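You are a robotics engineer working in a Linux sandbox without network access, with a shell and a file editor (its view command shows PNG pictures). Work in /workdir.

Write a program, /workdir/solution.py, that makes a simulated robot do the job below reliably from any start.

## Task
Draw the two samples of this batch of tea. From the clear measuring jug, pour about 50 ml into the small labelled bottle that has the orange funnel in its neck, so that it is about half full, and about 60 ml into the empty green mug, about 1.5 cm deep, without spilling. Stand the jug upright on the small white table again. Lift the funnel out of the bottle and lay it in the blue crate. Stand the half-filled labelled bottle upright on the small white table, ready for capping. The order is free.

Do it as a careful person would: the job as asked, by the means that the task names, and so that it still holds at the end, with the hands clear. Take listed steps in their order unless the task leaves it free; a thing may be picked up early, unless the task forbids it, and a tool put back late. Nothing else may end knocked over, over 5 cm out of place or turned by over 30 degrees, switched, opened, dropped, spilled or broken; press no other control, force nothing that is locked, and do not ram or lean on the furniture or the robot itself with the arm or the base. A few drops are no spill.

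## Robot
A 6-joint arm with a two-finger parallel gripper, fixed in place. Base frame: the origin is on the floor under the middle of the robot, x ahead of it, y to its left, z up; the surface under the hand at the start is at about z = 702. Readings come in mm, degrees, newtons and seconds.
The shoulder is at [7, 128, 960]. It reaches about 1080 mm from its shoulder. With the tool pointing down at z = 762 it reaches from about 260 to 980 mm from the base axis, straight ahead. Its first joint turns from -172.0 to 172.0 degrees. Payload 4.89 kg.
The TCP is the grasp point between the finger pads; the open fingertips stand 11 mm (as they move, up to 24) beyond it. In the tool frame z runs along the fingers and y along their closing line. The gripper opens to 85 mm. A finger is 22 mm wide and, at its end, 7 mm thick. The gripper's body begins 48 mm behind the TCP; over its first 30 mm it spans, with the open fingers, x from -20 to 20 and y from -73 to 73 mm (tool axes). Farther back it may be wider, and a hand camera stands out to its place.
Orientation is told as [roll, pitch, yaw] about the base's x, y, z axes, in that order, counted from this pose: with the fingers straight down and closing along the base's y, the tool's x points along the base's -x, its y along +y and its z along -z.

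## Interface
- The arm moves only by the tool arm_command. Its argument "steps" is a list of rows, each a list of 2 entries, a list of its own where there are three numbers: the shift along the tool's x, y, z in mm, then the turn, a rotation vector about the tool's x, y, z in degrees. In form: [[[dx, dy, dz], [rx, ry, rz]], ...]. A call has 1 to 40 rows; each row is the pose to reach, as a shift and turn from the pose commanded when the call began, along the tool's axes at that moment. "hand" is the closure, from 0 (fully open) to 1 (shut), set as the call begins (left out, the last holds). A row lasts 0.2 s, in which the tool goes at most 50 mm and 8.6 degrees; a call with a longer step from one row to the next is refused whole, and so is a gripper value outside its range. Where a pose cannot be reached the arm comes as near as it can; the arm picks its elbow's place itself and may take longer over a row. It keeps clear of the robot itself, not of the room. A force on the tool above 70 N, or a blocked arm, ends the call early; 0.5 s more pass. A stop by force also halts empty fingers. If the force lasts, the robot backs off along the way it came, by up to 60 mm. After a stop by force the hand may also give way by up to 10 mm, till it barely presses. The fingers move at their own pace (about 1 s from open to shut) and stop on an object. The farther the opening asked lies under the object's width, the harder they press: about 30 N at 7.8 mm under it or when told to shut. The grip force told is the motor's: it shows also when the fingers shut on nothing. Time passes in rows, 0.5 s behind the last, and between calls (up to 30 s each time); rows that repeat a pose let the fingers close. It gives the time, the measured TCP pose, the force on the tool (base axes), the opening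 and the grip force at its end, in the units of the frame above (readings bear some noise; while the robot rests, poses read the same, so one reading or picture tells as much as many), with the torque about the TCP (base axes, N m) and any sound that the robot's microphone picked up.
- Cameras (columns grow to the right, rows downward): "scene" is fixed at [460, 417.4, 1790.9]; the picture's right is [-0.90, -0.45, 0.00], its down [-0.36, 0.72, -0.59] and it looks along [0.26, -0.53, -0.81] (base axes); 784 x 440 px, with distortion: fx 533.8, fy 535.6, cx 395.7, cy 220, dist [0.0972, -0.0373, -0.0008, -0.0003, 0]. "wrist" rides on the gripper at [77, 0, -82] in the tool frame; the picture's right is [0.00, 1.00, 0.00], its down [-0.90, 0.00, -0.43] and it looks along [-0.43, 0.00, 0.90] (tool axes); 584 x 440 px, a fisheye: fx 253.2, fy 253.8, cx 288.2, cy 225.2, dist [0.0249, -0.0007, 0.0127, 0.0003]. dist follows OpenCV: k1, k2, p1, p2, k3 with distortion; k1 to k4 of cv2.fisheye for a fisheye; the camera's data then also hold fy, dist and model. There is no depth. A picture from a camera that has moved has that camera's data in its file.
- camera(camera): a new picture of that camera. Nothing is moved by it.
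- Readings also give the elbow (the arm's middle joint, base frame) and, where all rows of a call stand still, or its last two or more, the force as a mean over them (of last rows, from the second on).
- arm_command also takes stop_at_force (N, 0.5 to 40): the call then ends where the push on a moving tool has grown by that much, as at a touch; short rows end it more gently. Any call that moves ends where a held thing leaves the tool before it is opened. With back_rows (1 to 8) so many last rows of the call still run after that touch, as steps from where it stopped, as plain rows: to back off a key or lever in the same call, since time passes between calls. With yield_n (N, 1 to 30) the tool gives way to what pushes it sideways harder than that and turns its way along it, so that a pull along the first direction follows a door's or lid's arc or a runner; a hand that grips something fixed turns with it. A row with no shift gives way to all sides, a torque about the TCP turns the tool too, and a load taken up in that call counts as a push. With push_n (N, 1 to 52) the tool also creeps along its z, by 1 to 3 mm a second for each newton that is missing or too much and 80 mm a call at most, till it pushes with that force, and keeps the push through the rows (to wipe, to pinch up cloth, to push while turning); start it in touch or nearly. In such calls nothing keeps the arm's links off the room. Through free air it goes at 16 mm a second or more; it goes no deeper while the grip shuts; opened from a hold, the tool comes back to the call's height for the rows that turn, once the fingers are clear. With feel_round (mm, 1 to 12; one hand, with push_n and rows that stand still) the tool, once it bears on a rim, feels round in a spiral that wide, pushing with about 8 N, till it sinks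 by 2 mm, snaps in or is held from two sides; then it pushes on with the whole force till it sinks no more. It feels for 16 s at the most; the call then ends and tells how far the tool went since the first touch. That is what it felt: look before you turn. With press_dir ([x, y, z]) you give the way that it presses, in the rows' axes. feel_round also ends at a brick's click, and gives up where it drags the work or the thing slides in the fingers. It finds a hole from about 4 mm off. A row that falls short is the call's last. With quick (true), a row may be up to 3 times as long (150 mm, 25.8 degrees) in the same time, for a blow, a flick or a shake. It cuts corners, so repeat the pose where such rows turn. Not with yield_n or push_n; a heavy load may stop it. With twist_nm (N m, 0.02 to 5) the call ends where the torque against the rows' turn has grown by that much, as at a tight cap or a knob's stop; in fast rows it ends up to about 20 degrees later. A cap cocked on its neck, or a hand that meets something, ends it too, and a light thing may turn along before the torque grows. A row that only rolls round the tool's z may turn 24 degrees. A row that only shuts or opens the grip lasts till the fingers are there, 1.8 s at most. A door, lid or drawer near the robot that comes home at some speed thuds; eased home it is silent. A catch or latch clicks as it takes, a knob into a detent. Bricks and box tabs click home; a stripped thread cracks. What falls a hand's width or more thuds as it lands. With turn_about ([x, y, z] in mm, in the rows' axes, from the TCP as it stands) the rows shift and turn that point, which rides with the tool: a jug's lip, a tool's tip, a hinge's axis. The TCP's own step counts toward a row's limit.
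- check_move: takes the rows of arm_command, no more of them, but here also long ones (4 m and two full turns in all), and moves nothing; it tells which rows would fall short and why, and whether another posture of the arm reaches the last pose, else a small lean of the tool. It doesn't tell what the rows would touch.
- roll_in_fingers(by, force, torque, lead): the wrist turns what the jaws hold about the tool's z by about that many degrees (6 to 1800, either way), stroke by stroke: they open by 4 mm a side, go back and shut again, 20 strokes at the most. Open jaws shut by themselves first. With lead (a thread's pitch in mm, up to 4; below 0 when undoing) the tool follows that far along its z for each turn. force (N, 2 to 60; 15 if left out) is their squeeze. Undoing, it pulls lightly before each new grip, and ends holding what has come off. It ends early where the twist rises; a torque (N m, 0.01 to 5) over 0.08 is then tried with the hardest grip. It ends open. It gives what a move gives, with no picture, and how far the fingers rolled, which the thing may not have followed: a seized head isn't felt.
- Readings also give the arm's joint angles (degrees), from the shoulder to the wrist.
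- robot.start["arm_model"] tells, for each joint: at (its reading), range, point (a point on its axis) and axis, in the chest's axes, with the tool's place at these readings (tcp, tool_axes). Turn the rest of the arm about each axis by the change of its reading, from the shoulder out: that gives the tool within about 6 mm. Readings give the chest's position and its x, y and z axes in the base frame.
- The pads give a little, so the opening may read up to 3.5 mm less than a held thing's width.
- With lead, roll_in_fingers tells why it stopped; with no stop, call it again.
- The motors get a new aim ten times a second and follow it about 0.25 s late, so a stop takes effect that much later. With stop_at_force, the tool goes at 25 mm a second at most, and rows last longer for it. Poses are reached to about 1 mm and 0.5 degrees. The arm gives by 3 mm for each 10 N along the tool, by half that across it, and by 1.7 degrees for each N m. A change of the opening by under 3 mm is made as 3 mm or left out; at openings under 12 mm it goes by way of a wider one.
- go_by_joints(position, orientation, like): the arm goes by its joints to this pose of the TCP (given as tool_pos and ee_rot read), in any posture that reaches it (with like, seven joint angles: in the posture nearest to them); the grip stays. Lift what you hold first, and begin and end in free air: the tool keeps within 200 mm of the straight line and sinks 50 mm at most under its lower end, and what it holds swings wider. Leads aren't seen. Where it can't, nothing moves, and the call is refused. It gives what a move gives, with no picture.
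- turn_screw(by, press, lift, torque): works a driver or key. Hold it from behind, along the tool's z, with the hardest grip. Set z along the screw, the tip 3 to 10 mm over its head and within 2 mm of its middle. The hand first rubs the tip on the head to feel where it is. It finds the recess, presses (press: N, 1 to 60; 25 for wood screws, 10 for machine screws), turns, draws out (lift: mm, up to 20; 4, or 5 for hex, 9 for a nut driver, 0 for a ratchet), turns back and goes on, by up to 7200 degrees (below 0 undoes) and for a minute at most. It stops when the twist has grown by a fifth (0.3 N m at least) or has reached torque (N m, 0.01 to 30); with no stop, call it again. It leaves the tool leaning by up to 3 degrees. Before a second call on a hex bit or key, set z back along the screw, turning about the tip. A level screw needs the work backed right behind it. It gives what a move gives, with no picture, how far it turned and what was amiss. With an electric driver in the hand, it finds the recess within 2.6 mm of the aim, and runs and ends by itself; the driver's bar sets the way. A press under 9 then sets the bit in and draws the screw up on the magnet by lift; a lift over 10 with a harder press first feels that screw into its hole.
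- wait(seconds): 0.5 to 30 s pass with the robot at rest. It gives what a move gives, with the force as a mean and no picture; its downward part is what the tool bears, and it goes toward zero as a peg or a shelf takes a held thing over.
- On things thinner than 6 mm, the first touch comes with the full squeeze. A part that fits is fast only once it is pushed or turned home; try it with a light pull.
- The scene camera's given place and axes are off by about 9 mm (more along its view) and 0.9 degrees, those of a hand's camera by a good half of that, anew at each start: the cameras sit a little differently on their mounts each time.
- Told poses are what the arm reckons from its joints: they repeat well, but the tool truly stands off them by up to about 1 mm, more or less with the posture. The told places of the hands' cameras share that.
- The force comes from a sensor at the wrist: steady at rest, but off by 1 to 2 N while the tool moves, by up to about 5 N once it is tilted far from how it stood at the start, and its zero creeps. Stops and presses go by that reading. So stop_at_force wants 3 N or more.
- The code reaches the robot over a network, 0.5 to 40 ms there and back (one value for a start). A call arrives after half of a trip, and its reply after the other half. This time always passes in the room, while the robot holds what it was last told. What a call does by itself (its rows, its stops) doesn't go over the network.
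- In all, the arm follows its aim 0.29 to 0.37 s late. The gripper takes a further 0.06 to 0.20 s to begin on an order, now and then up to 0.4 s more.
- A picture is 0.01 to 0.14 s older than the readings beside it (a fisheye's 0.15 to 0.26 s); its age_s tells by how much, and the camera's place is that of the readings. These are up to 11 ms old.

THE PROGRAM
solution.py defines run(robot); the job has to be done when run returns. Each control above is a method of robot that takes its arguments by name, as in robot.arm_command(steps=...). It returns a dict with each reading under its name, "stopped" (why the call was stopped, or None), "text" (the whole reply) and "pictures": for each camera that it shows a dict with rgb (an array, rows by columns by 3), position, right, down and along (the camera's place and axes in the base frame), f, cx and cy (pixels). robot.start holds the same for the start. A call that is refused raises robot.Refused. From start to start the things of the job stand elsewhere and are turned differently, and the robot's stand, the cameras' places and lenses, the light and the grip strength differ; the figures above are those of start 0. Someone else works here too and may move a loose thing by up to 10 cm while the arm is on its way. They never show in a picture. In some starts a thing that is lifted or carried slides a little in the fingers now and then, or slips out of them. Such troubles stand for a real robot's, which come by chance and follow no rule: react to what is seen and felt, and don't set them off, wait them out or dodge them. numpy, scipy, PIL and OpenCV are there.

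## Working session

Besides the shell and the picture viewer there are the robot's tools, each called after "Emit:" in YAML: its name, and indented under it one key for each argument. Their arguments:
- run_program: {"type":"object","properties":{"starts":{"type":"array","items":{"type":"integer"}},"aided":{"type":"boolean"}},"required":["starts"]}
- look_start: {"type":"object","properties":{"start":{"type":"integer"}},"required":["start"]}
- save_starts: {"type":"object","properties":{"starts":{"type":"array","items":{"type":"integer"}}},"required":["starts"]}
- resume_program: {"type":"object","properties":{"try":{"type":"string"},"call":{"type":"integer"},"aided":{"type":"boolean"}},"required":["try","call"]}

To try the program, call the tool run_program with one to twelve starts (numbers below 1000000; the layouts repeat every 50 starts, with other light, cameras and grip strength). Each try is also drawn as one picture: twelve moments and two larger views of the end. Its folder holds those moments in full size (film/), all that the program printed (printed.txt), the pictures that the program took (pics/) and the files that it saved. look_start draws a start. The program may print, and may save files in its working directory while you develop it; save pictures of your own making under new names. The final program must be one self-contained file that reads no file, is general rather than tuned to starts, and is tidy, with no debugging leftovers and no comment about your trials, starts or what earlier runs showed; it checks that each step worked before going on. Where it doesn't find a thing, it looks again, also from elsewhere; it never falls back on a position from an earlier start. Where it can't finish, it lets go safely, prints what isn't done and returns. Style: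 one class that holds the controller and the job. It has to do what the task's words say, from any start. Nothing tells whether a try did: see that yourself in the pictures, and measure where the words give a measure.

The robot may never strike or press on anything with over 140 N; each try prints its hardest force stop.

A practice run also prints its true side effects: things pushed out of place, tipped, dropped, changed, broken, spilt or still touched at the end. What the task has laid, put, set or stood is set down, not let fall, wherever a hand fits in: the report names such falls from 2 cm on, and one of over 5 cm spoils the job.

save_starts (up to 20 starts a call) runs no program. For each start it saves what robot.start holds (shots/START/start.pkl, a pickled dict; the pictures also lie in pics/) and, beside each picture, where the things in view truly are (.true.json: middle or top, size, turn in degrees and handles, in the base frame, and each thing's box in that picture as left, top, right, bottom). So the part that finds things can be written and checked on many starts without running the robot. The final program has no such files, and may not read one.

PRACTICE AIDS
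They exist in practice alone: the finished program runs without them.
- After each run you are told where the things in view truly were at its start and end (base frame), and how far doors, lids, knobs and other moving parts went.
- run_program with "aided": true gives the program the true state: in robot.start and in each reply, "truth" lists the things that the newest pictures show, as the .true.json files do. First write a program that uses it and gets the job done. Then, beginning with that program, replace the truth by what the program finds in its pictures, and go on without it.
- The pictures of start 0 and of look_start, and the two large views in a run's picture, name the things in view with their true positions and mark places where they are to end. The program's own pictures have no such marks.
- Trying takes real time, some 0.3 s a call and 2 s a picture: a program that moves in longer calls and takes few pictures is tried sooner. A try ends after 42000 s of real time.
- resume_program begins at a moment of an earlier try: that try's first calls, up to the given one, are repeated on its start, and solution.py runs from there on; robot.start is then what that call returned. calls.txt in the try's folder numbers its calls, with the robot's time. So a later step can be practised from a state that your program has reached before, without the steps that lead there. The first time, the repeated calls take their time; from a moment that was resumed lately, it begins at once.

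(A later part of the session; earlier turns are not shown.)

Emit:
run_program:
  starts: [153,254,356,458,560,662,764,868,970,1072,1174,1276]

```text
start 153: the program ran to its end; ended at 229 s after 141 calls; force stops 0; side effects: none; picture: runs/028_start153/film.png
truly, at the start (base frame, mm): measuring jug middle [907.0, 81.0, 1009.0], turned 10.0 degrees; labelled sample bottle middle [570.0, -100.0, 756.0], turned -90.0 degrees; tasting mug middle [534.0, 55.0, 749.0], turned -72.0 degrees; white lap table top [965.0, -100.0, 949.0], turned -90.0 degrees; small orange funnel middle [570.0, -100.0, 815.0], turned -90.0 degrees; crate top [304.0, -443.0, 714.0], turned 102.0 degrees; open tea bottle middle [890.0, -105.0, 1003.0], turned 50.0 degrees; open tea bottle middle [892.0, -5.0, 1003.0], turned -20.0 degrees
truly, at the end (base frame, mm): measuring jug middle [909.0, 81.0, 1009.0], turned 10.0 degrees; labelled sample bottle middle [858.0, -286.0, 1003.0], turned -133.0 degrees; tasting mug middle [534.0, 55.0, 749.0], turned -72.0 degrees; white lap table top [965.0, -100.0, 949.0], turned -90.0 degrees; small orange funnel middle [270.0, -470.0, 735.0], turned -34.0 degrees; crate top [304.0, -443.0, 714.0], turned 102.0 degrees
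truly, parts that move: right table leg turns from 0 (shut) to 99 (open) degrees: -0 at the start, -0 to -0 on the way, -0 at the end
Poured 64 ml into the mug.
Poured 54 ml into the funnel.
The job is done.

start 254: the program ran to its end; ended at 222 s after 137 calls; force stops 0; side effects: none; picture: runs/028_start254/film.png
truly, at the start (base frame, mm): measuring jug middle [907.0, 181.0, 1009.0], turned 10.0 degrees; labelled sample bottle middle [570.0, 0.0, 756.0], turned -90.0 degrees; tasting mug middle [534.0, 163.0, 749.0], turned 46.0 degrees; white lap table top [965.0, 0.0, 949.0], turned -90.0 degrees; small orange funnel middle [570.0, 0.0, 815.0], turned -90.0 degrees; crate top [450.0, -351.0, 714.0], turned -74.0 degrees; open tea bottle middle [892.0, 95.0, 1003.0], turned -20.0 degrees; open tea bottle middle [890.0, -5.0, 1003.0], turned 50.0 degrees
truly, at the end (base frame, mm): measuring jug middle [908.0, 182.0, 1009.0], turned 9.0 degrees; labelled sample bottle middle [857.0, -180.0, 1003.0], turned -137.0 degrees; tasting mug middle [534.0, 163.0, 749.0], turned 46.0 degrees; white lap table top [965.0, 0.0, 949.0], turned -90.0 degrees; small orange funnel middle [423.0, -384.0, 735.0], turned -33.0 degrees; crate top [450.0, -351.0, 714.0], turned -74.0 degrees
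truly, parts that move: right table leg turns from 0 (shut) to 99 (open) degrees: -0 at the start, -0 to -0 on the way, -0 at the end
Poured 65 ml into the mug.
Poured 50 ml into the funnel.
The job is done.

start 356: the program ran to its end; ended at 234 s after 140 calls; force stops 0; side effects: none; picture: runs/028_start356/film.png
truly, at the start (base frame, mm): measuring jug middle [907.0, 181.0, 1009.0], turned 10.0 degrees; labelled sample bottle middle [570.0, 0.0, 756.0], turned -90.0 degrees; tasting mug middle [555.0, 220.0, 749.0], turned -96.0 degrees; white lap table top [965.0, 0.0, 949.0], turned -90.0 degrees; small orange funnel middle [570.0, 0.0, 815.0], turned -90.0 degrees; crate top [399.0, -191.0, 714.0], turned 95.0 degrees
truly, at the end (base frame, mm): measuring jug middle [909.0, 181.0, 1009.0], turned 10.0 degrees; labelled sample bottle middle [856.0, -187.0, 1003.0], turned -137.0 degrees; tasting mug middle [555.0, 220.0, 749.0], turned -96.0 degrees; white lap table top [965.0, 0.0, 949.0], turned -90.0 degrees; small orange funnel middle [370.0, -222.0, 735.0], turned -45.0 degrees; crate top [399.0, -191.0, 714.0], turned 96.0 degrees
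truly, parts that move: right table leg turns from 0 (shut) to 99 (open) degrees: -0 at the start, -0 to -0 on the way, -0 at the end
Poured 63 ml into the mug.
Poured 51 ml into the funnel.
The job is done.

start 458: the program ran to its end; ended at 224 s after 132 calls; force stops 0; side effects: none; picture: runs/028_start458/film.png
truly, at the start (base frame, mm): measuring jug middle [957.0, 81.0, 1009.0], turned 10.0 degrees; labelled sample bottle middle [620.0, -100.0, 756.0], turned -90.0 degrees; tasting mug middle [727.0, 108.0, 749.0], turned -169.0 degrees; white lap table top [1015.0, -100.0, 949.0], turned -90.0 degrees; small orange funnel middle [620.0, -100.0, 815.0], turned -90.0 degrees; crate top [358.0, -302.0, 714.0], turned -53.0 degrees
truly, at the end (base frame, mm): measuring jug middle [954.0, 86.0, 1009.0], turned 4.0 degrees; labelled sample bottle middle [905.0, -278.0, 1003.0], turned -132.0 degrees; tasting mug middle [727.0, 108.0, 749.0], turned -169.0 degrees; white lap table top [1015.0, -100.0, 949.0], turned -90.0 degrees; small orange funnel middle [329.0, -332.0, 735.0], turned -14.0 degrees; crate top [358.0, -302.0, 714.0], turned -53.0 degrees
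truly, parts that move: left table leg turns from 0 (shut) to 99 (open) degrees: -0 at the start, -0 to -0 on the way, -0 at the end; phone side button slides from 0 (shut) to 1 (open) mm: -0 at the start, -0 to -0 on the way, -0 at the end; left stock cupboard door turns from 0 (shut) to 108 (open) degrees: 0 at the start, 0 to 0 on the way, 0 at the end; second counter drawer slides from 0 (shut) to 415 (open) mm: 0 at the start, 0 to 0 on the way, 0 at the end
Poured 65 ml into the mug.
Poured 53 ml into the funnel.
The job is done.

start 560: the program ran to its end; ended at 218 s after 132 calls; force stops 0; side effects: none; picture: runs/028_start560/film.png
truly, at the start (base frame, mm): measuring jug middle [907.0, 131.0, 1009.0], turned 10.0 degrees; labelled sample bottle middle [570.0, -50.0, 756.0], turned -90.0 degrees; tasting mug middle [403.0, 71.0, 749.0], turned 124.0 degrees; white lap table top [965.0, -50.0, 949.0], turned -90.0 degrees; small orange funnel middle [570.0, -50.0, 815.0], turned -90.0 degrees; crate top [565.0, -410.0, 714.0], turned 50.0 degrees
truly, at the end (base frame, mm): measuring jug middle [909.0, 131.0, 1009.0], turned 10.0 degrees; labelled sample bottle middle [856.0, -227.0, 1003.0], turned -136.0 degrees; tasting mug middle [403.0, 71.0, 749.0], turned 124.0 degrees; white lap table top [965.0, -50.0, 949.0], turned -90.0 degrees; small orange funnel middle [541.0, -379.0, 735.0], turned -148.0 degrees; crate top [565.0, -410.0, 714.0], turned 50.0 degrees
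truly, parts that move: right table leg turns from 0 (shut) to 99 (open) degrees: -0 at the start, -0 to -0 on the way, -0 at the end
Poured 63 ml into the mug.
Poured 51 ml into the funnel.
The job is done.

start 662: the program ran to its end; ended at 234 s after 140 calls; force stops 0; side effects: none; picture: runs/028_start662/film.png
truly, at the start (base frame, mm): measuring jug middle [907.0, 181.0, 1009.0], turned 10.0 degrees; labelled sample bottle middle [570.0, 0.0, 756.0], turned -90.0 degrees; tasting mug middle [612.0, 223.0, 749.0], turned 107.0 degrees; white lap table top [965.0, 0.0, 949.0], turned -90.0 degrees; small orange funnel middle [570.0, 0.0, 815.0], turned -90.0 degrees; crate top [442.0, -379.0, 714.0], turned -22.0 degrees; open tea bottle middle [892.0, 95.0, 1003.0], turned -20.0 degrees; open tea bottle middle [890.0, -5.0, 1003.0], turned 50.0 degrees
truly, at the end (base frame, mm): measuring jug middle [908.0, 181.0, 1009.0], turned 10.0 degrees; labelled sample bottle middle [858.0, -191.0, 1003.0], turned -138.0 degrees; tasting mug middle [612.0, 223.0, 749.0], turned 107.0 degrees; white lap table top [965.0, 0.0, 949.0], turned -90.0 degrees; small orange funnel middle [411.0, -412.0, 735.0], turned -41.0 degrees; crate top [442.0, -379.0, 714.0], turned -22.0 degrees
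truly, parts that move: phone side button slides from 0 (shut) to 1 (open) mm: -0 at the start, -0 to -0 on the way, -0 at the end; right table leg turns from 0 (shut) to 99 (open) degrees: -0 at the start, -0 to -0 on the way, -0 at the end
Poured 62 ml into the mug.
Poured 54 ml into the funnel.
The job is done.

start 764: the program ran to its end; ended at 228 s after 136 calls; force stops 0; side effects: none; picture: runs/028_start764/film.png
truly, at the start (base frame, mm): measuring jug middle [957.0, 181.0, 1009.0], turned 10.0 degrees; labelled sample bottle middle [620.0, 0.0, 756.0], turned -90.0 degrees; tasting mug middle [645.0, 186.0, 749.0], turned -135.0 degrees; white lap table top [1015.0, 0.0, 949.0], turned -90.0 degrees; small orange funnel middle [620.0, 0.0, 815.0], turned -90.0 degrees; crate top [519.0, -469.0, 714.0], turned 30.0 degrees
truly, at the end (base frame, mm): measuring jug middle [959.0, 181.0, 1009.0], turned 10.0 degrees; labelled sample bottle middle [908.0, -188.0, 1003.0], turned -138.0 degrees; tasting mug middle [645.0, 186.0, 749.0], turned -135.0 degrees; small orange funnel middle [486.0, -444.0, 735.0], turned -109.0 degrees
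truly, parts that move: phone side button slides from 0 (shut) to 1 (open) mm: -0 at the start, -0 to -0 on the way, -0 at the end; left table leg turns from 0 (shut) to 99 (open) degrees: -0 at the start, -0 to -0 on the way, -0 at the end; right table leg turns from 0 (shut) to 99 (open) degrees: -0 at the start, -0 to -0 on the way, -0 at the end
Poured 65 ml into the mug.
Poured 53 ml into the funnel.
The job is done.

start 868: the program ran to its end; ended at 232 s after 137 calls; force stops 0; side effects: none; picture: runs/028_start868/film.png
truly, at the start (base frame, mm): measuring jug middle [957.0, 81.0, 1009.0], turned 10.0 degrees; labelled sample bottle middle [620.0, -100.0, 756.0], turned -90.0 degrees; tasting mug middle [456.0, 96.0, 749.0], turned 117.0 degrees; white lap table top [1015.0, -100.0, 949.0], turned -90.0 degrees; small orange funnel middle [620.0, -100.0, 815.0], turned -90.0 degrees; crate top [541.0, -478.0, 714.0], turned -179.0 degrees
truly, at the end (base frame, mm): measuring jug middle [958.0, 81.0, 1009.0], turned 9.0 degrees; labelled sample bottle middle [907.0, -282.0, 1003.0], turned -133.0 degrees; tasting mug middle [456.0, 96.0, 749.0], turned 117.0 degrees; white lap table top [1015.0, -100.0, 949.0], turned -90.0 degrees; small orange funnel middle [552.0, -442.0, 735.0], turned 176.0 degrees
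truly, parts that move: left table leg turns from 0 (shut) to 99 (open) degrees: -0 at the start, -0 to -0 on the way, -0 at the end; right table leg turns from 0 (shut) to 99 (open) degrees: -0 at the start, -0 to -0 on the way, -0 at the end
Poured 63 ml into the mug.
Poured 55 ml into the funnel.
The job is done.

start 970: the program ran to its end; ended at 225 s after 136 calls; force stops 0; side effects: none; picture: runs/028_start970/film.png
truly, at the start (base frame, mm): measuring jug middle [907.0, 131.0, 1009.0], turned 10.0 degrees; labelled sample bottle middle [570.0, -50.0, 756.0], turned -90.0 degrees; tasting mug middle [634.0, 166.0, 749.0], turned 131.0 degrees; white lap table top [965.0, -50.0, 949.0], turned -90.0 degrees; small orange funnel middle [570.0, -50.0, 815.0], turned -90.0 degrees; crate top [372.0, -187.0, 714.0], turned -84.0 degrees
truly, at the end (base frame, mm): measuring jug middle [909.0, 133.0, 1009.0], turned 10.0 degrees; labelled sample bottle middle [857.0, -240.0, 1003.0], turned -136.0 degrees; tasting mug middle [634.0, 166.0, 749.0], turned 131.0 degrees; white lap table top [965.0, -50.0, 949.0], turned -90.0 degrees; small orange funnel middle [369.0, -195.0, 735.0], turned -75.0 degrees; crate top [372.0, -187.0, 714.0], turned -84.0 degrees
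truly, parts that move: phone side button slides from 0 (shut) to 1 (open) mm: -0 at the start, -0 to -0 on the way, -0 at the end; left table leg turns from 0 (shut) to 99 (open) degrees: -0 at the start, -0 to -0 on the way, -0 at the end
Poured 62 ml into the mug.
Poured 51 ml into the funnel.
The job is done.

start 1072: the program ran to its end; ended at 635 s after 351 calls; force stops 0; side effects: none; picture: runs/028_start1072/film.png
truly, at the start (base frame, mm): measuring jug middle [957.0, 131.0, 1009.0], turned 10.0 degrees; labelled sample bottle middle [620.0, -50.0, 756.0], turned -90.0 degrees; tasting mug middle [417.0, 71.0, 749.0], turned -64.0 degrees; white lap table top [1015.0, -50.0, 949.0], turned -90.0 degrees; small orange funnel middle [620.0, -50.0, 815.0], turned -90.0 degrees; crate top [413.0, -244.0, 714.0], turned -73.0 degrees
truly, at the end (base frame, mm): measuring jug middle [959.0, 131.0, 1009.0], turned 10.0 degrees; labelled sample bottle middle [620.0, -50.0, 756.0], turned -90.0 degrees; tasting mug middle [417.0, 71.0, 749.0], turned -63.0 degrees; white lap table top [1015.0, -50.0, 949.0], turned -90.0 degrees; small orange funnel middle [620.0, -50.0, 815.0], turned -90.0 degrees; crate top [413.0, -244.0, 714.0], turned -73.0 degrees
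truly, parts that move: phone side button slides from 0 (shut) to 1 (open) mm: -0 at the start, -0 to -0 on the way, -0 at the end; left table leg turns from 0 (shut) to 99 (open) degrees: -0 at the start, -0 to -0 on the way, -0 at the end
Trouble: too little tea went into the mug.
Poured 59 ml into the mug.
Trouble: too little tea went into the funnel.
Trouble: too little tea went into the funnel.
Trouble: too little tea went into the funnel.
Trouble: too little tea went into the funnel.
Trouble: too little tea went into the funnel.
Not done: pour the bottle's sample; lay the funnel in the crate; stand the bottle on the white table.

start 1174: the program ran to its end; ended at 222 s after 134 calls; force stops 0; side effects: none; picture: runs/028_start1174/film.png
truly, at the start (base frame, mm): measuring jug middle [907.0, 131.0, 1009.0], turned 10.0 degrees; labelled sample bottle middle [570.0, -50.0, 756.0], turned -90.0 degrees; tasting mug middle [616.0, 79.0, 749.0], turned 134.0 degrees; small orange funnel middle [570.0, -50.0, 815.0], turned -90.0 degrees; crate top [403.0, -271.0, 714.0], turned -62.0 degrees
truly, at the end (base frame, mm): measuring jug middle [909.0, 131.0, 1009.0], turned 10.0 degrees; labelled sample bottle middle [858.0, -240.0, 1003.0], turned -135.0 degrees; tasting mug middle [616.0, 79.0, 749.0], turned 134.0 degrees; small orange funnel middle [370.0, -302.0, 735.0], turned -26.0 degrees; crate top [403.0, -271.0, 714.0], turned -62.0 degrees
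truly, parts that move: left table leg turns from 0 (shut) to 99 (open) degrees: -0 at the start, -0 to -0 on the way, -0 at the end
Poured 60 ml into the mug.
Poured 56 ml into the funnel.
The job is done.

start 1276: the program ran to its end; ended at 225 s after 139 calls; force stops 0; side effects: none; picture: runs/028_start1276/film.png
truly, at the start (base frame, mm): measuring jug middle [957.0, 181.0, 1009.0], turned 10.0 degrees; labelled sample bottle middle [620.0, 0.0, 756.0], turned -90.0 degrees; tasting mug middle [763.0, 78.0, 749.0], turned 114.0 degrees; white lap table top [1015.0, 0.0, 949.0], turned -90.0 degrees; small orange funnel middle [620.0, 0.0, 815.0], turned -90.0 degrees; crate top [473.0, -390.0, 714.0], turned -107.0 degrees
truly, at the end (base frame, mm): measuring jug middle [959.0, 181.0, 1009.0], turned 10.0 degrees; labelled sample bottle middle [911.0, -185.0, 1003.0], turned -147.0 degrees; tasting mug middle [763.0, 78.0, 749.0], turned 114.0 degrees; white lap table top [1015.0, 0.0, 949.0], turned -90.0 degrees; small orange funnel middle [440.0, -359.0, 735.0], turned -133.0 degrees; crate top [473.0, -390.0, 714.0], turned -107.0 degrees
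truly, parts that move: left table leg turns from 0 (shut) to 99 (open) degrees: -0 at the start, -0 to -0 on the way, -0 at the end; right table leg turns from 0 (shut) to 99 (open) degrees: -0 at the start, -0 to -0 on the way, -0 at the end
Poured 64 ml into the mug.
Poured 50 ml into the funnel.
The job is done.
```

```bash
cd /workdir; cat runs/028_start1072/log.txt | head -120; ls runs/028_start1072/pics | wc -l; for d in runs/028_*; do echo $d $(grep -m1 "sight" $d/log.txt); done
```

```text
13.0 survey [ 0.6  0.2 19.3 -0.1  0.5  0.3] 702.0 [409.9  86.3] [620.7 -50.5] [ 415. -245.] 108.0
25.2 jug [972.9 131.9 949. ] 10.2
35.5 take jug 22.4 34.4
48.7   look ['tea']
53.3   look ['mug', 'tea']
59.5   look ['funnel', 'tea']
59.5 sight mug 367.9 [409.3  86.1] [620.6 -50.7]
67.6   rim mug [0. 0.] 0
71.4 pour mug False head 67.2 amount 62.0 lag 0.0
76.9   look ['mug', 'tea']
76.9 sight mug 369.5 [410.   86.8] [620.6 -50.7]
85.6   rim mug [0. 0.] 0
89.5 pour mug False head 137.3 amount 63.6 lag 0.0
94.2   look ['mug', 'tea']
94.2 sight mug 372.3 [409.9  87.2] [620.6 -50.7]
103.3   held [-0.3  0.1 -0.6] [ 0.1  0.1 -0. ] None
103.3   rim mug [0. 0.] 0
107.1 pour mug False head 177.3 amount 66.4 lag 0.0
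111.7   look ['mug', 'tea']
111.7 sight mug 369.1 [409.7  87.2] [620.6 -50.7]
121.8   rim mug [0. 0.] 0
125.6 pour mug False head 217.3 amount 63.1 lag 0.0
132.1   look ['mug', 'tea']
132.1 sight mug 369.5 [409.8  87.3] [620.6 -50.7]
132.1 recover [548.5 228.7 980.3] 22.4 None
136.1   look ['mug', 'tea']
142.1   look ['funnel', 'mug', 'tea']
142.1 sight mug 369.1 [409.6  86.6] [621.4 -50.2]
152.4   rim mug [ 0.8 -0.2] 100
162.2 pour mug True head 67.2 amount 63.1 lag 0.0
167.7   look ['mug', 'tea']
167.7 sight mug 309.3 [409.9  87.2] [621.4 -50.2]
173.5   look ['funnel', 'mug', 'tea']
173.5 sight funnel 309.2 [410.   86.9] [621.9 -49.9]
185.6   rim funnel [0. 0.] 0
189.8 pour funnel False head 36.3 amount 52.0 lag 1.4
194.6   look ['funnel', 'tea']
194.6 sight funnel 308.4 [410.   86.9] [621.2 -52. ]
203.6   rim funnel [0. 0.] 0
207.9 pour funnel False head 76.1 amount 51.2 lag 1.4
212.4   look ['funnel', 'tea']
212.4 sight funnel 309.0 [410.   86.9] [621.2 -50.7]
221.8   rim funnel [0. 0.] 0
226.1 pour funnel False head 116.2 amount 51.8 lag 1.4
230.4   look ['funnel', 'tea']
230.4 sight funnel 309.5 [410.   86.9] [620.5 -50.6]
241.7   rim funnel [0. 0.] 0
246.1 pour funnel False head 216.2 amount 52.3 lag 1.4
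255.0   look ['funnel', 'mug', 'tea']
255.0 sight funnel 309.2 [410.   87.1] [621.7 -50. ]
255.0 recover [758.4  34.4 980.5] 22.4 None
260.6   look ['funnel', 'mug', 'tea']
260.6 sight funnel 309.3 [409.8  86.9] [621.5 -49.9]
272.7   held [ 0.1 -0.3  0.3] [0.1 0.1 0. ] None
272.7   rim funnel [0. 0.] 0
276.9 pour funnel False head 36.3 amount 52.1 lag 1.4
281.6   look ['funnel', 'tea']
281.6 sight funnel 308.5 [409.8  86.9] [621.1 -52.2]
290.7   rim funnel [0. 0.] 0
294.9 pour funnel False head 76.0 amount 51.3 lag 1.4
299.4   look ['funnel', 'tea']
299.4 sight funnel 308.9 [409.8  86.9] [620.6 -50.8]
308.7   rim funnel [0. 0.] 0
312.9 pour funnel False head 116.2 amount 51.7 lag 1.4
317.2   look ['funnel', 'tea']
317.2 sight funnel 309.3 [409.8  86.9] [620.7 -50.4]
328.3   rim funnel [0. 0.] 0
332.4 pour funnel False head 216.2 amount 52.2 lag 1.4
341.4   look ['funnel', 'mug', 'tea']
341.4 sight funnel 309.2 [409.7  87.1] [621.6 -49.8]
341.4 recover [758.4  35.6 980.9] 22.4 None
346.9   look ['funnel', 'mug', 'tea']
346.9 sight funnel 309.2 [409.6  87. ] [621.5 -49.9]
358.9   rim funnel [0. 0.] 0
363.0 pour funnel False head 36.3 amount 52.0 lag 1.4
367.8   look ['funnel', 'tea']
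367.8 sight funnel 307.7 [409.6  87. ] [620.9 -50.8]
377.2   rim funnel [0. 0.] 0
381.4 pour funnel False head 76.2 amount 50.5 lag 1.4
385.9   look ['funnel', 'tea']
385.9 sight funnel 308.9 [409.6  87. ] [620.9 -50.7]
395.1   rim funnel [0. 0.] 0
399.4 pour funnel False head 116.2 amount 51.7 lag 1.4
403.7   look ['funnel', 'tea']
403.7 sight funnel 309.1 [409.6  87. ] [620.6 -50.5]
414.9   rim funnel [0. 0.] 0
419.1 pour funnel False head 216.2 amount 51.9 lag 1.4
428.3   look ['funnel', 'mug', 'tea']
428.3 sight funnel 309.5 [409.7  87. ] [621.4 -49.9]
428.3 recover [758.8  35.2 979.6] 22.4 None
433.7   look ['funnel', 'mug', 'tea']
433.7 sight funnel 309.1 [409.5  86.8] [621.5 -50.2]
445.7   rim funnel [0. 0.] 0
449.9 pour funnel False head 36.2 amount 51.9 lag 1.4
454.6   look ['funnel', 'tea']
454.6 sight funnel 308.2 [409.5  86.8] [621.  -52.2]
463.7   rim funnel [0. 0.] 0
467.9 pour funnel False head 76.0 amount 51.0 lag 1.4
472.4   look ['funnel', 'tea']
472.4 sight funnel 308.9 [409.5  86.8] [621.1 -50.6]
481.7   rim funnel [0. 0.] 0
485.9 pour funnel False head 116.2 amount 51.7 lag 1.4
490.2   look ['funnel', 'tea']
490.2 sight funnel 309.5 [409.5  86.8] [620.4 -50.5]
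501.5   rim funnel [0. 0.] 0
505.7 pour funnel False head 216.2 amount 52.3 lag 1.4
514.6   look ['funnel', 'mug', 'tea']
514.6 sight funnel 309.0 [409.9  86.9] [621.7 -49.9]
514.6 recover [758.4  34.7 980.8] 22.4 None
520.2   look ['funnel', 'mug', 'tea']
520.2 sight funnel 309.0 [409.8  86.9] [621.6 -50.1]
532.3   held [ 0.5 -0.1 -0.1] [0.1 0.2 0. ] None
532.3   rim funnel [0. 0.] 0
536.5 pour funnel False head 36.3 amount 51.9 lag 1.4
541.3   look ['funnel', 'tea']
541.3 sight funnel 308.5 [409.8  86.9] [621.  -51.8]
550.6   rim funnel [0. 0.] 0
554.8 pour funnel False head 76.1 amount 51.4 lag 1.4
559.4   look ['funnel', 'tea']
559.4 sight funnel 308.8 [409.8  86.9] [620.7 -50.7]
148
runs/028_start1072 59.5 sight mug 367.9 [409.3 86.1] [620.6 -50.7]
runs/028_start1174 54.6 sight mug 368.5 [627.9 66.2] [570.1 -50.1]
runs/028_start1276 58.8 sight mug 368.1 [770.6 62.1] [620.2 -0.5]
runs/028_start153 57.2 sight mug 368.6 [527.3 71.5] [ 569.9 -101.2]
runs/028_start254 58.1 sight mug 369.3 [522. 150.6] [570.9 -0.7]
runs/028_start356 61.5 sight mug 369.1 [556.9 237.1] [570. -0.8]
runs/028_start458 56.0 sight mug 368.5 [744.4 110.4] [ 619.5 -101. ]
runs/028_start560 55.6 sight mug 369.6 [412.7 56.8] [571.6 -49.3]
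runs/028_start662 61.6 sight mug 369.3 [616.2 204.5] [569.2 -0.5]
runs/028_start764 63.1 sight mug 369.4 [658.7 197.9] [620.7 -1.4]
runs/028_start868 55.5 sight mug 369.2 [463.9 80.3] [619.3 -99.8]
runs/028_start970 62.3 sight mug 368.7 [645.5 152.3] [569.5 -50.5]
```

```bash
cd /workdir && cat dev/at.py dev/show.py dev/off.py; for d in runs/02[78]_*; do echo $d $(head -1 $d/log.txt | cut -c1-60); grep "  rim" $d/log.txt | head -3 | tr '\n' '|'; echo; done
```

```text
import sys,glob
# at.py run:clock ... -> the wrist picture taken nearest to that robot time
for a in sys.argv[1:]:
    r,t=a.split(':'); ts=[0.]+[float(l.split()[1]) for l in open(f'/workdir/runs/{r}/calls.txt') if l.split()[-1]=='camera']
    fs=sorted(glob.glob(f'/workdir/runs/{r}/pics/*wrist.png')); print(min(zip(ts,fs),key=lambda p:abs(p[0]-float(t)))[1])
import sys,pickle,cv2,numpy as np
# show.py out scale cols crop(x0,y0,x1,y1|-) files
out=sys.argv[1]; sc=float(sys.argv[2]); cols=int(sys.argv[3]); crop=sys.argv[4]
ims=[]
for f in sys.argv[5:]:
    im=pickle.load(open(f,'rb'))['rgb'][:,:,::-1].copy() if f.endswith('pkl') else cv2.imread(f)
    if crop!='-':
        x0,y0,x1,y1=map(int,crop.split(',')); im=im[y0:y1,x0:x1]
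    im=cv2.resize(im,None,fx=sc,fy=sc,interpolation=cv2.INTER_CUBIC)
    cv2.putText(im,'/'.join(f.split('/')[-3:])[-28:],(3,14),0,0.45,(0,255,255),1); ims.append(im)
h=max(i.shape[0] for i in ims); w=max(i.shape[1] for i in ims)
ims=[cv2.copyMakeBorder(i,0,h-i.shape[0],0,w-i.shape[1],0) for i in ims]
while len(ims)%cols: ims.append(ims[0]*0)
cv2.imwrite(out,np.vstack([np.hstack(ims[i:i+cols]) for i in range(0,len(ims),cols)]))
import sys,pickle,glob,time,json
exec(open('/workdir/src/a_head.py').read()+open('/workdir/src/b_find.py').read())
np.set_printoptions(precision=1,suppress=True)
L=lambda f:pickle.load(open(f,'rb'))
def pic(f):
    p=json.load(open(f.replace('.png','.json'))); p['rgb']=cv2.imread(f)[:,:,::-1].copy(); return p
def pics(run): return sorted(glob.glob(f'/workdir/runs/{run}/pics/*wrist.png'))
def mount(run):
    t=''.join(open(f).read() for f in glob.glob(f'/workdir/runs/{run}/printed.txt')+glob.glob(f'/workdir/runs/{run}/**/log.txt',recursive=True)); m=re.search(r'survey \[([^\]]*)\]',t); return np.array(m.group(1).split(),float)
def tr(p,n):
    for t in p['truth']:
        if t['name']==n: return t
def tool_of(p):
    u,_,v=np.linalg.svd(np.column_stack([p['right'],p['down'],p['along']])); A=u@v
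    C=np.column_stack([[0,1,0],[-0.90,0,-0.43],[-0.43,0,0.90]]); u,_,v=np.linalg.svd(C); C=u@v
    T=A@C.T; return np.array(p['position'])-T@CAMERA,T
def timed(run):
    ts=[0.]+[float(l.split()[1]) for l in open(f'/workdir/runs/{run}/calls.txt') if l.split()[-1]=='camera']
    return list(zip(ts,pics(run)))
def held_pics(run):
    ev=[(float(l.split()[0]),l.split()[1]) for l in open(f'/workdir/runs/{run}/log.txt') if ' take jug' in l or ' down jug' in l]
    for t,f in timed(run):
        e=[k for s,k in ev if s<t]
        if e and e[-1]=='take': yield t,f
runs/027_start17 13.8 survey [ 4.2 -0.9 1. 0.1 0.7 -0. ] 702.0 [347.5 -1
127.2   rim mug [ 0.2 -1.1] 100|164.0   rim funnel [ 0.8 -1. ] 100|216.7   rim funnel [1.6 1.1] 100|
runs/027_start2 13.7 survey [ 0.8 -3.3 0.5 0. -0.3 -0.4] 702.0 [295.4 143
66.3   rim mug [ 1. -0.] 100|107.4   rim funnel [0.1 0.1] 100|155.3   rim funnel [1.7 0.6] 100|
runs/027_start25 12.1 survey [ 5.6 -0.8 3.3 0.1 0.2 0.2] 702.0 [470.9 139
147.2   rim mug [ 1.8 -1.4] 100|175.2   rim funnel [1.1 0.1] 100|225.4   rim funnel [ 2.9 -0.2] 100|
runs/027_start27 13.2 survey [ 0.1 -1.3 9.2 0.1 0.7 0.4] 702.0 [438.8 -41
68.5   rim mug [ 0.5 -1.5] 100|97.6   rim funnel [0.9 0.1] 100|145.4   rim funnel [2.2 0.3] 100|
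runs/027_start31 13.1 survey [-3.3 -0.5 1. 0.4 -0.6 -0. ] 702.0 [636.4 28
63.7   rim mug [ 0.6 -0.1] 100|94.5   rim funnel [ 0.1 -1.6] 100|141.5   rim funnel [2.2 0.3] 100|
runs/027_start32 13.4 survey [ 3. -3.3 5.8 0.2 0.6 -0. ] 702.0 [364. 103
72.0   rim mug [ 0.1 -0.4] 100|104.1   rim funnel [-0.7 -1.6] 100|150.9   rim funnel [1.  0.4] 95|
runs/027_start34 13.2 survey [-0.9 2.2 -4.3 -0.1 -0.3 -0.2] 702.0 [634.5 158
68.9   rim mug [-0.6 -0.7] 100|98.9   rim funnel [-0.5 -1.2] 100|168.6   rim funnel [1.8 1. ] 100|
runs/027_start35 13.9 survey [ 2.2 2.6 -9.5 -0.2 0.1 -1.3] 702.0 [363.5 172
65.2   rim mug [1.7 0.4] 100|102.4   rim funnel [-0.6 -1.4] 100|156.5   rim funnel [3.5 0.5] 100|
runs/027_start37 13.5 survey [ 0.4 -1. 4.7 -0.1 0.6 -0.2] 702.0 [530. 83
67.4   rim mug [ 0.3 -0.6] 100|103.0   rim funnel [-0.3 -0.8] 100|149.9   rim funnel [1.7 0.5] 100|
runs/027_start38 14.4 survey [ 2.4 2.7 0.3 -0. 0.4 -0.1] 702.0 [709.9 125
64.9   rim mug [0.4 0.2] 100|102.5   rim funnel [-1.8 -1. ] 100|150.3   rim funnel [3.1 0.9] 100|
runs/027_start39 13.2 survey [1.9 4.3 0.9 0.3 0.5 0.2] 701.6 [498.5 106. ] [
68.3   rim mug [ 0.6 -1.4] 100|114.8   rim funnel [-0.3 -0.8] 100|167.0   rim funnel [1.7 0.3] 100|
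runs/027_start9 12.9 survey [ 1.5 -0.4 -2.3 -0.3 0.2 0.6] 702.0 [449.8 158
72.4   rim mug [-0.5 -0.9] 100|101.3   rim funnel [-1.  -1.1] 100|148.1   rim funnel [1.5 0.3] 100|
runs/028_start1072 13.0 survey [ 0.6 0.2 19.3 -0.1 0.5 0.3] 702.0 [409.9 86
67.6   rim mug [0. 0.] 0|85.6   rim mug [0. 0.] 0|103.3   rim mug [0. 0.] 0|
runs/028_start1174 14.2 survey [ 1.4 -0.4 -10.2 -0.2 0. 0.5] 702.0 [627
65.5   rim mug [0.4 1. ] 100|94.5   rim funnel [ 0.  -1.2] 100|142.4   rim funnel [1.  0.7] 100|
runs/028_start1276 19.8 survey [ 0.5 4. -0.4 -0.6 -0. -0.2] 702.0 [770.5 62
67.9   rim mug [-0.7  0.2] 100|105.1   rim funnel [-0.3 -0.7] 100|152.8   rim funnel [2.2 0.6] 100|
runs/028_start153 12.4 survey [ 4.6 6. 1.8 0.2 0.1 -0.4] 702.0 [527.6 71
66.6   rim mug [ 0.5 -0.1] 100|102.9   rim funnel [-0.4 -0.6] 100|150.5   rim funnel [1.5 0.8] 98|
runs/028_start254 13.3 survey [ 3.8 -2.3 -15.3 0.2 -0.1 0.1] 702.0 [522
67.2   rim mug [ 0.8 -1.4] 100|96.5   rim funnel [-0.4 -0.9] 100|144.1   rim funnel [1.4 0.6] 97|
runs/028_start356 13.8 survey [-0.6 3.9 -3.8 0.1 0. -0.3] 702.0 [556.7 239
69.5   rim mug [0.2 2.4] 100|105.4   rim funnel [-0.8  1. ] 95|154.9   rim funnel [1.9 0.6] 98|
runs/028_start458 13.7 survey [ 3.2 4.8 -3.9 -0.4 -0.2 0.1] 702.0 [744.4 111
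64.0   rim mug [-0.2 -0.3] 100|94.9   rim funnel [-0.4 -0.9] 100|142.2   rim funnel [0.9 0.6] 96|
runs/028_start560 14.3 survey [ 1.1 2.1 1.4 -0. 0.2 -0.1] 702.0 [413.1 57
64.3   rim mug [ 1.1 -0.2] 100|97.1   rim funnel [ 0.3 -1.3] 100|143.3   rim funnel [0.8 0.2] 100|
runs/028_start662 13.5 survey [-1.1 -1.7 16.5 -0.2 -0.6 -0.2] 702.0 [616.1 204
69.0   rim mug [0.5 0.1] 100|105.3   rim funnel [ 0.1 -1. ] 100|153.6   rim funnel [1.8 1.1] 98|
runs/028_start764 13.7 survey [ 1.3 11.1 3.8 -0.1 -0.6 -0.3] 702.0 [658.6 199
70.6   rim mug [0.3 0.3] 100|101.1   rim funnel [-0.3 -0.5] 100|149.9   rim funnel [1.5 0.4] 98|
runs/028_start868 14.2 survey [-4.8 6.1 5. 0.3 0.1 0.1] 702.0 [464.2 80
63.5   rim mug [ 0.9 -0.5] 100|103.8   rim funnel [-0.5 -1.7] 100|152.4   rim funnel [0.9 1.3] 98|
runs/028_start970 13.8 survey [ 0.3 3.9 -7.5 -0.3 0. -0.1] 701.9 [645. 153
70.0   rim mug [-0.1  1. ] 100|99.0   rim funnel [-0.5  0. ] 95|148.0   rim funnel [2.3 0.2] 97|
```

```bash
cd /workdir && python3 dev/show.py /tmp/a.png 1.2 2 - $(python3 dev/at.py 028_start1072:67.6 028_start1072:185.6 028_start662:69 028_start254:96.5)
```

```text
(no output)
```

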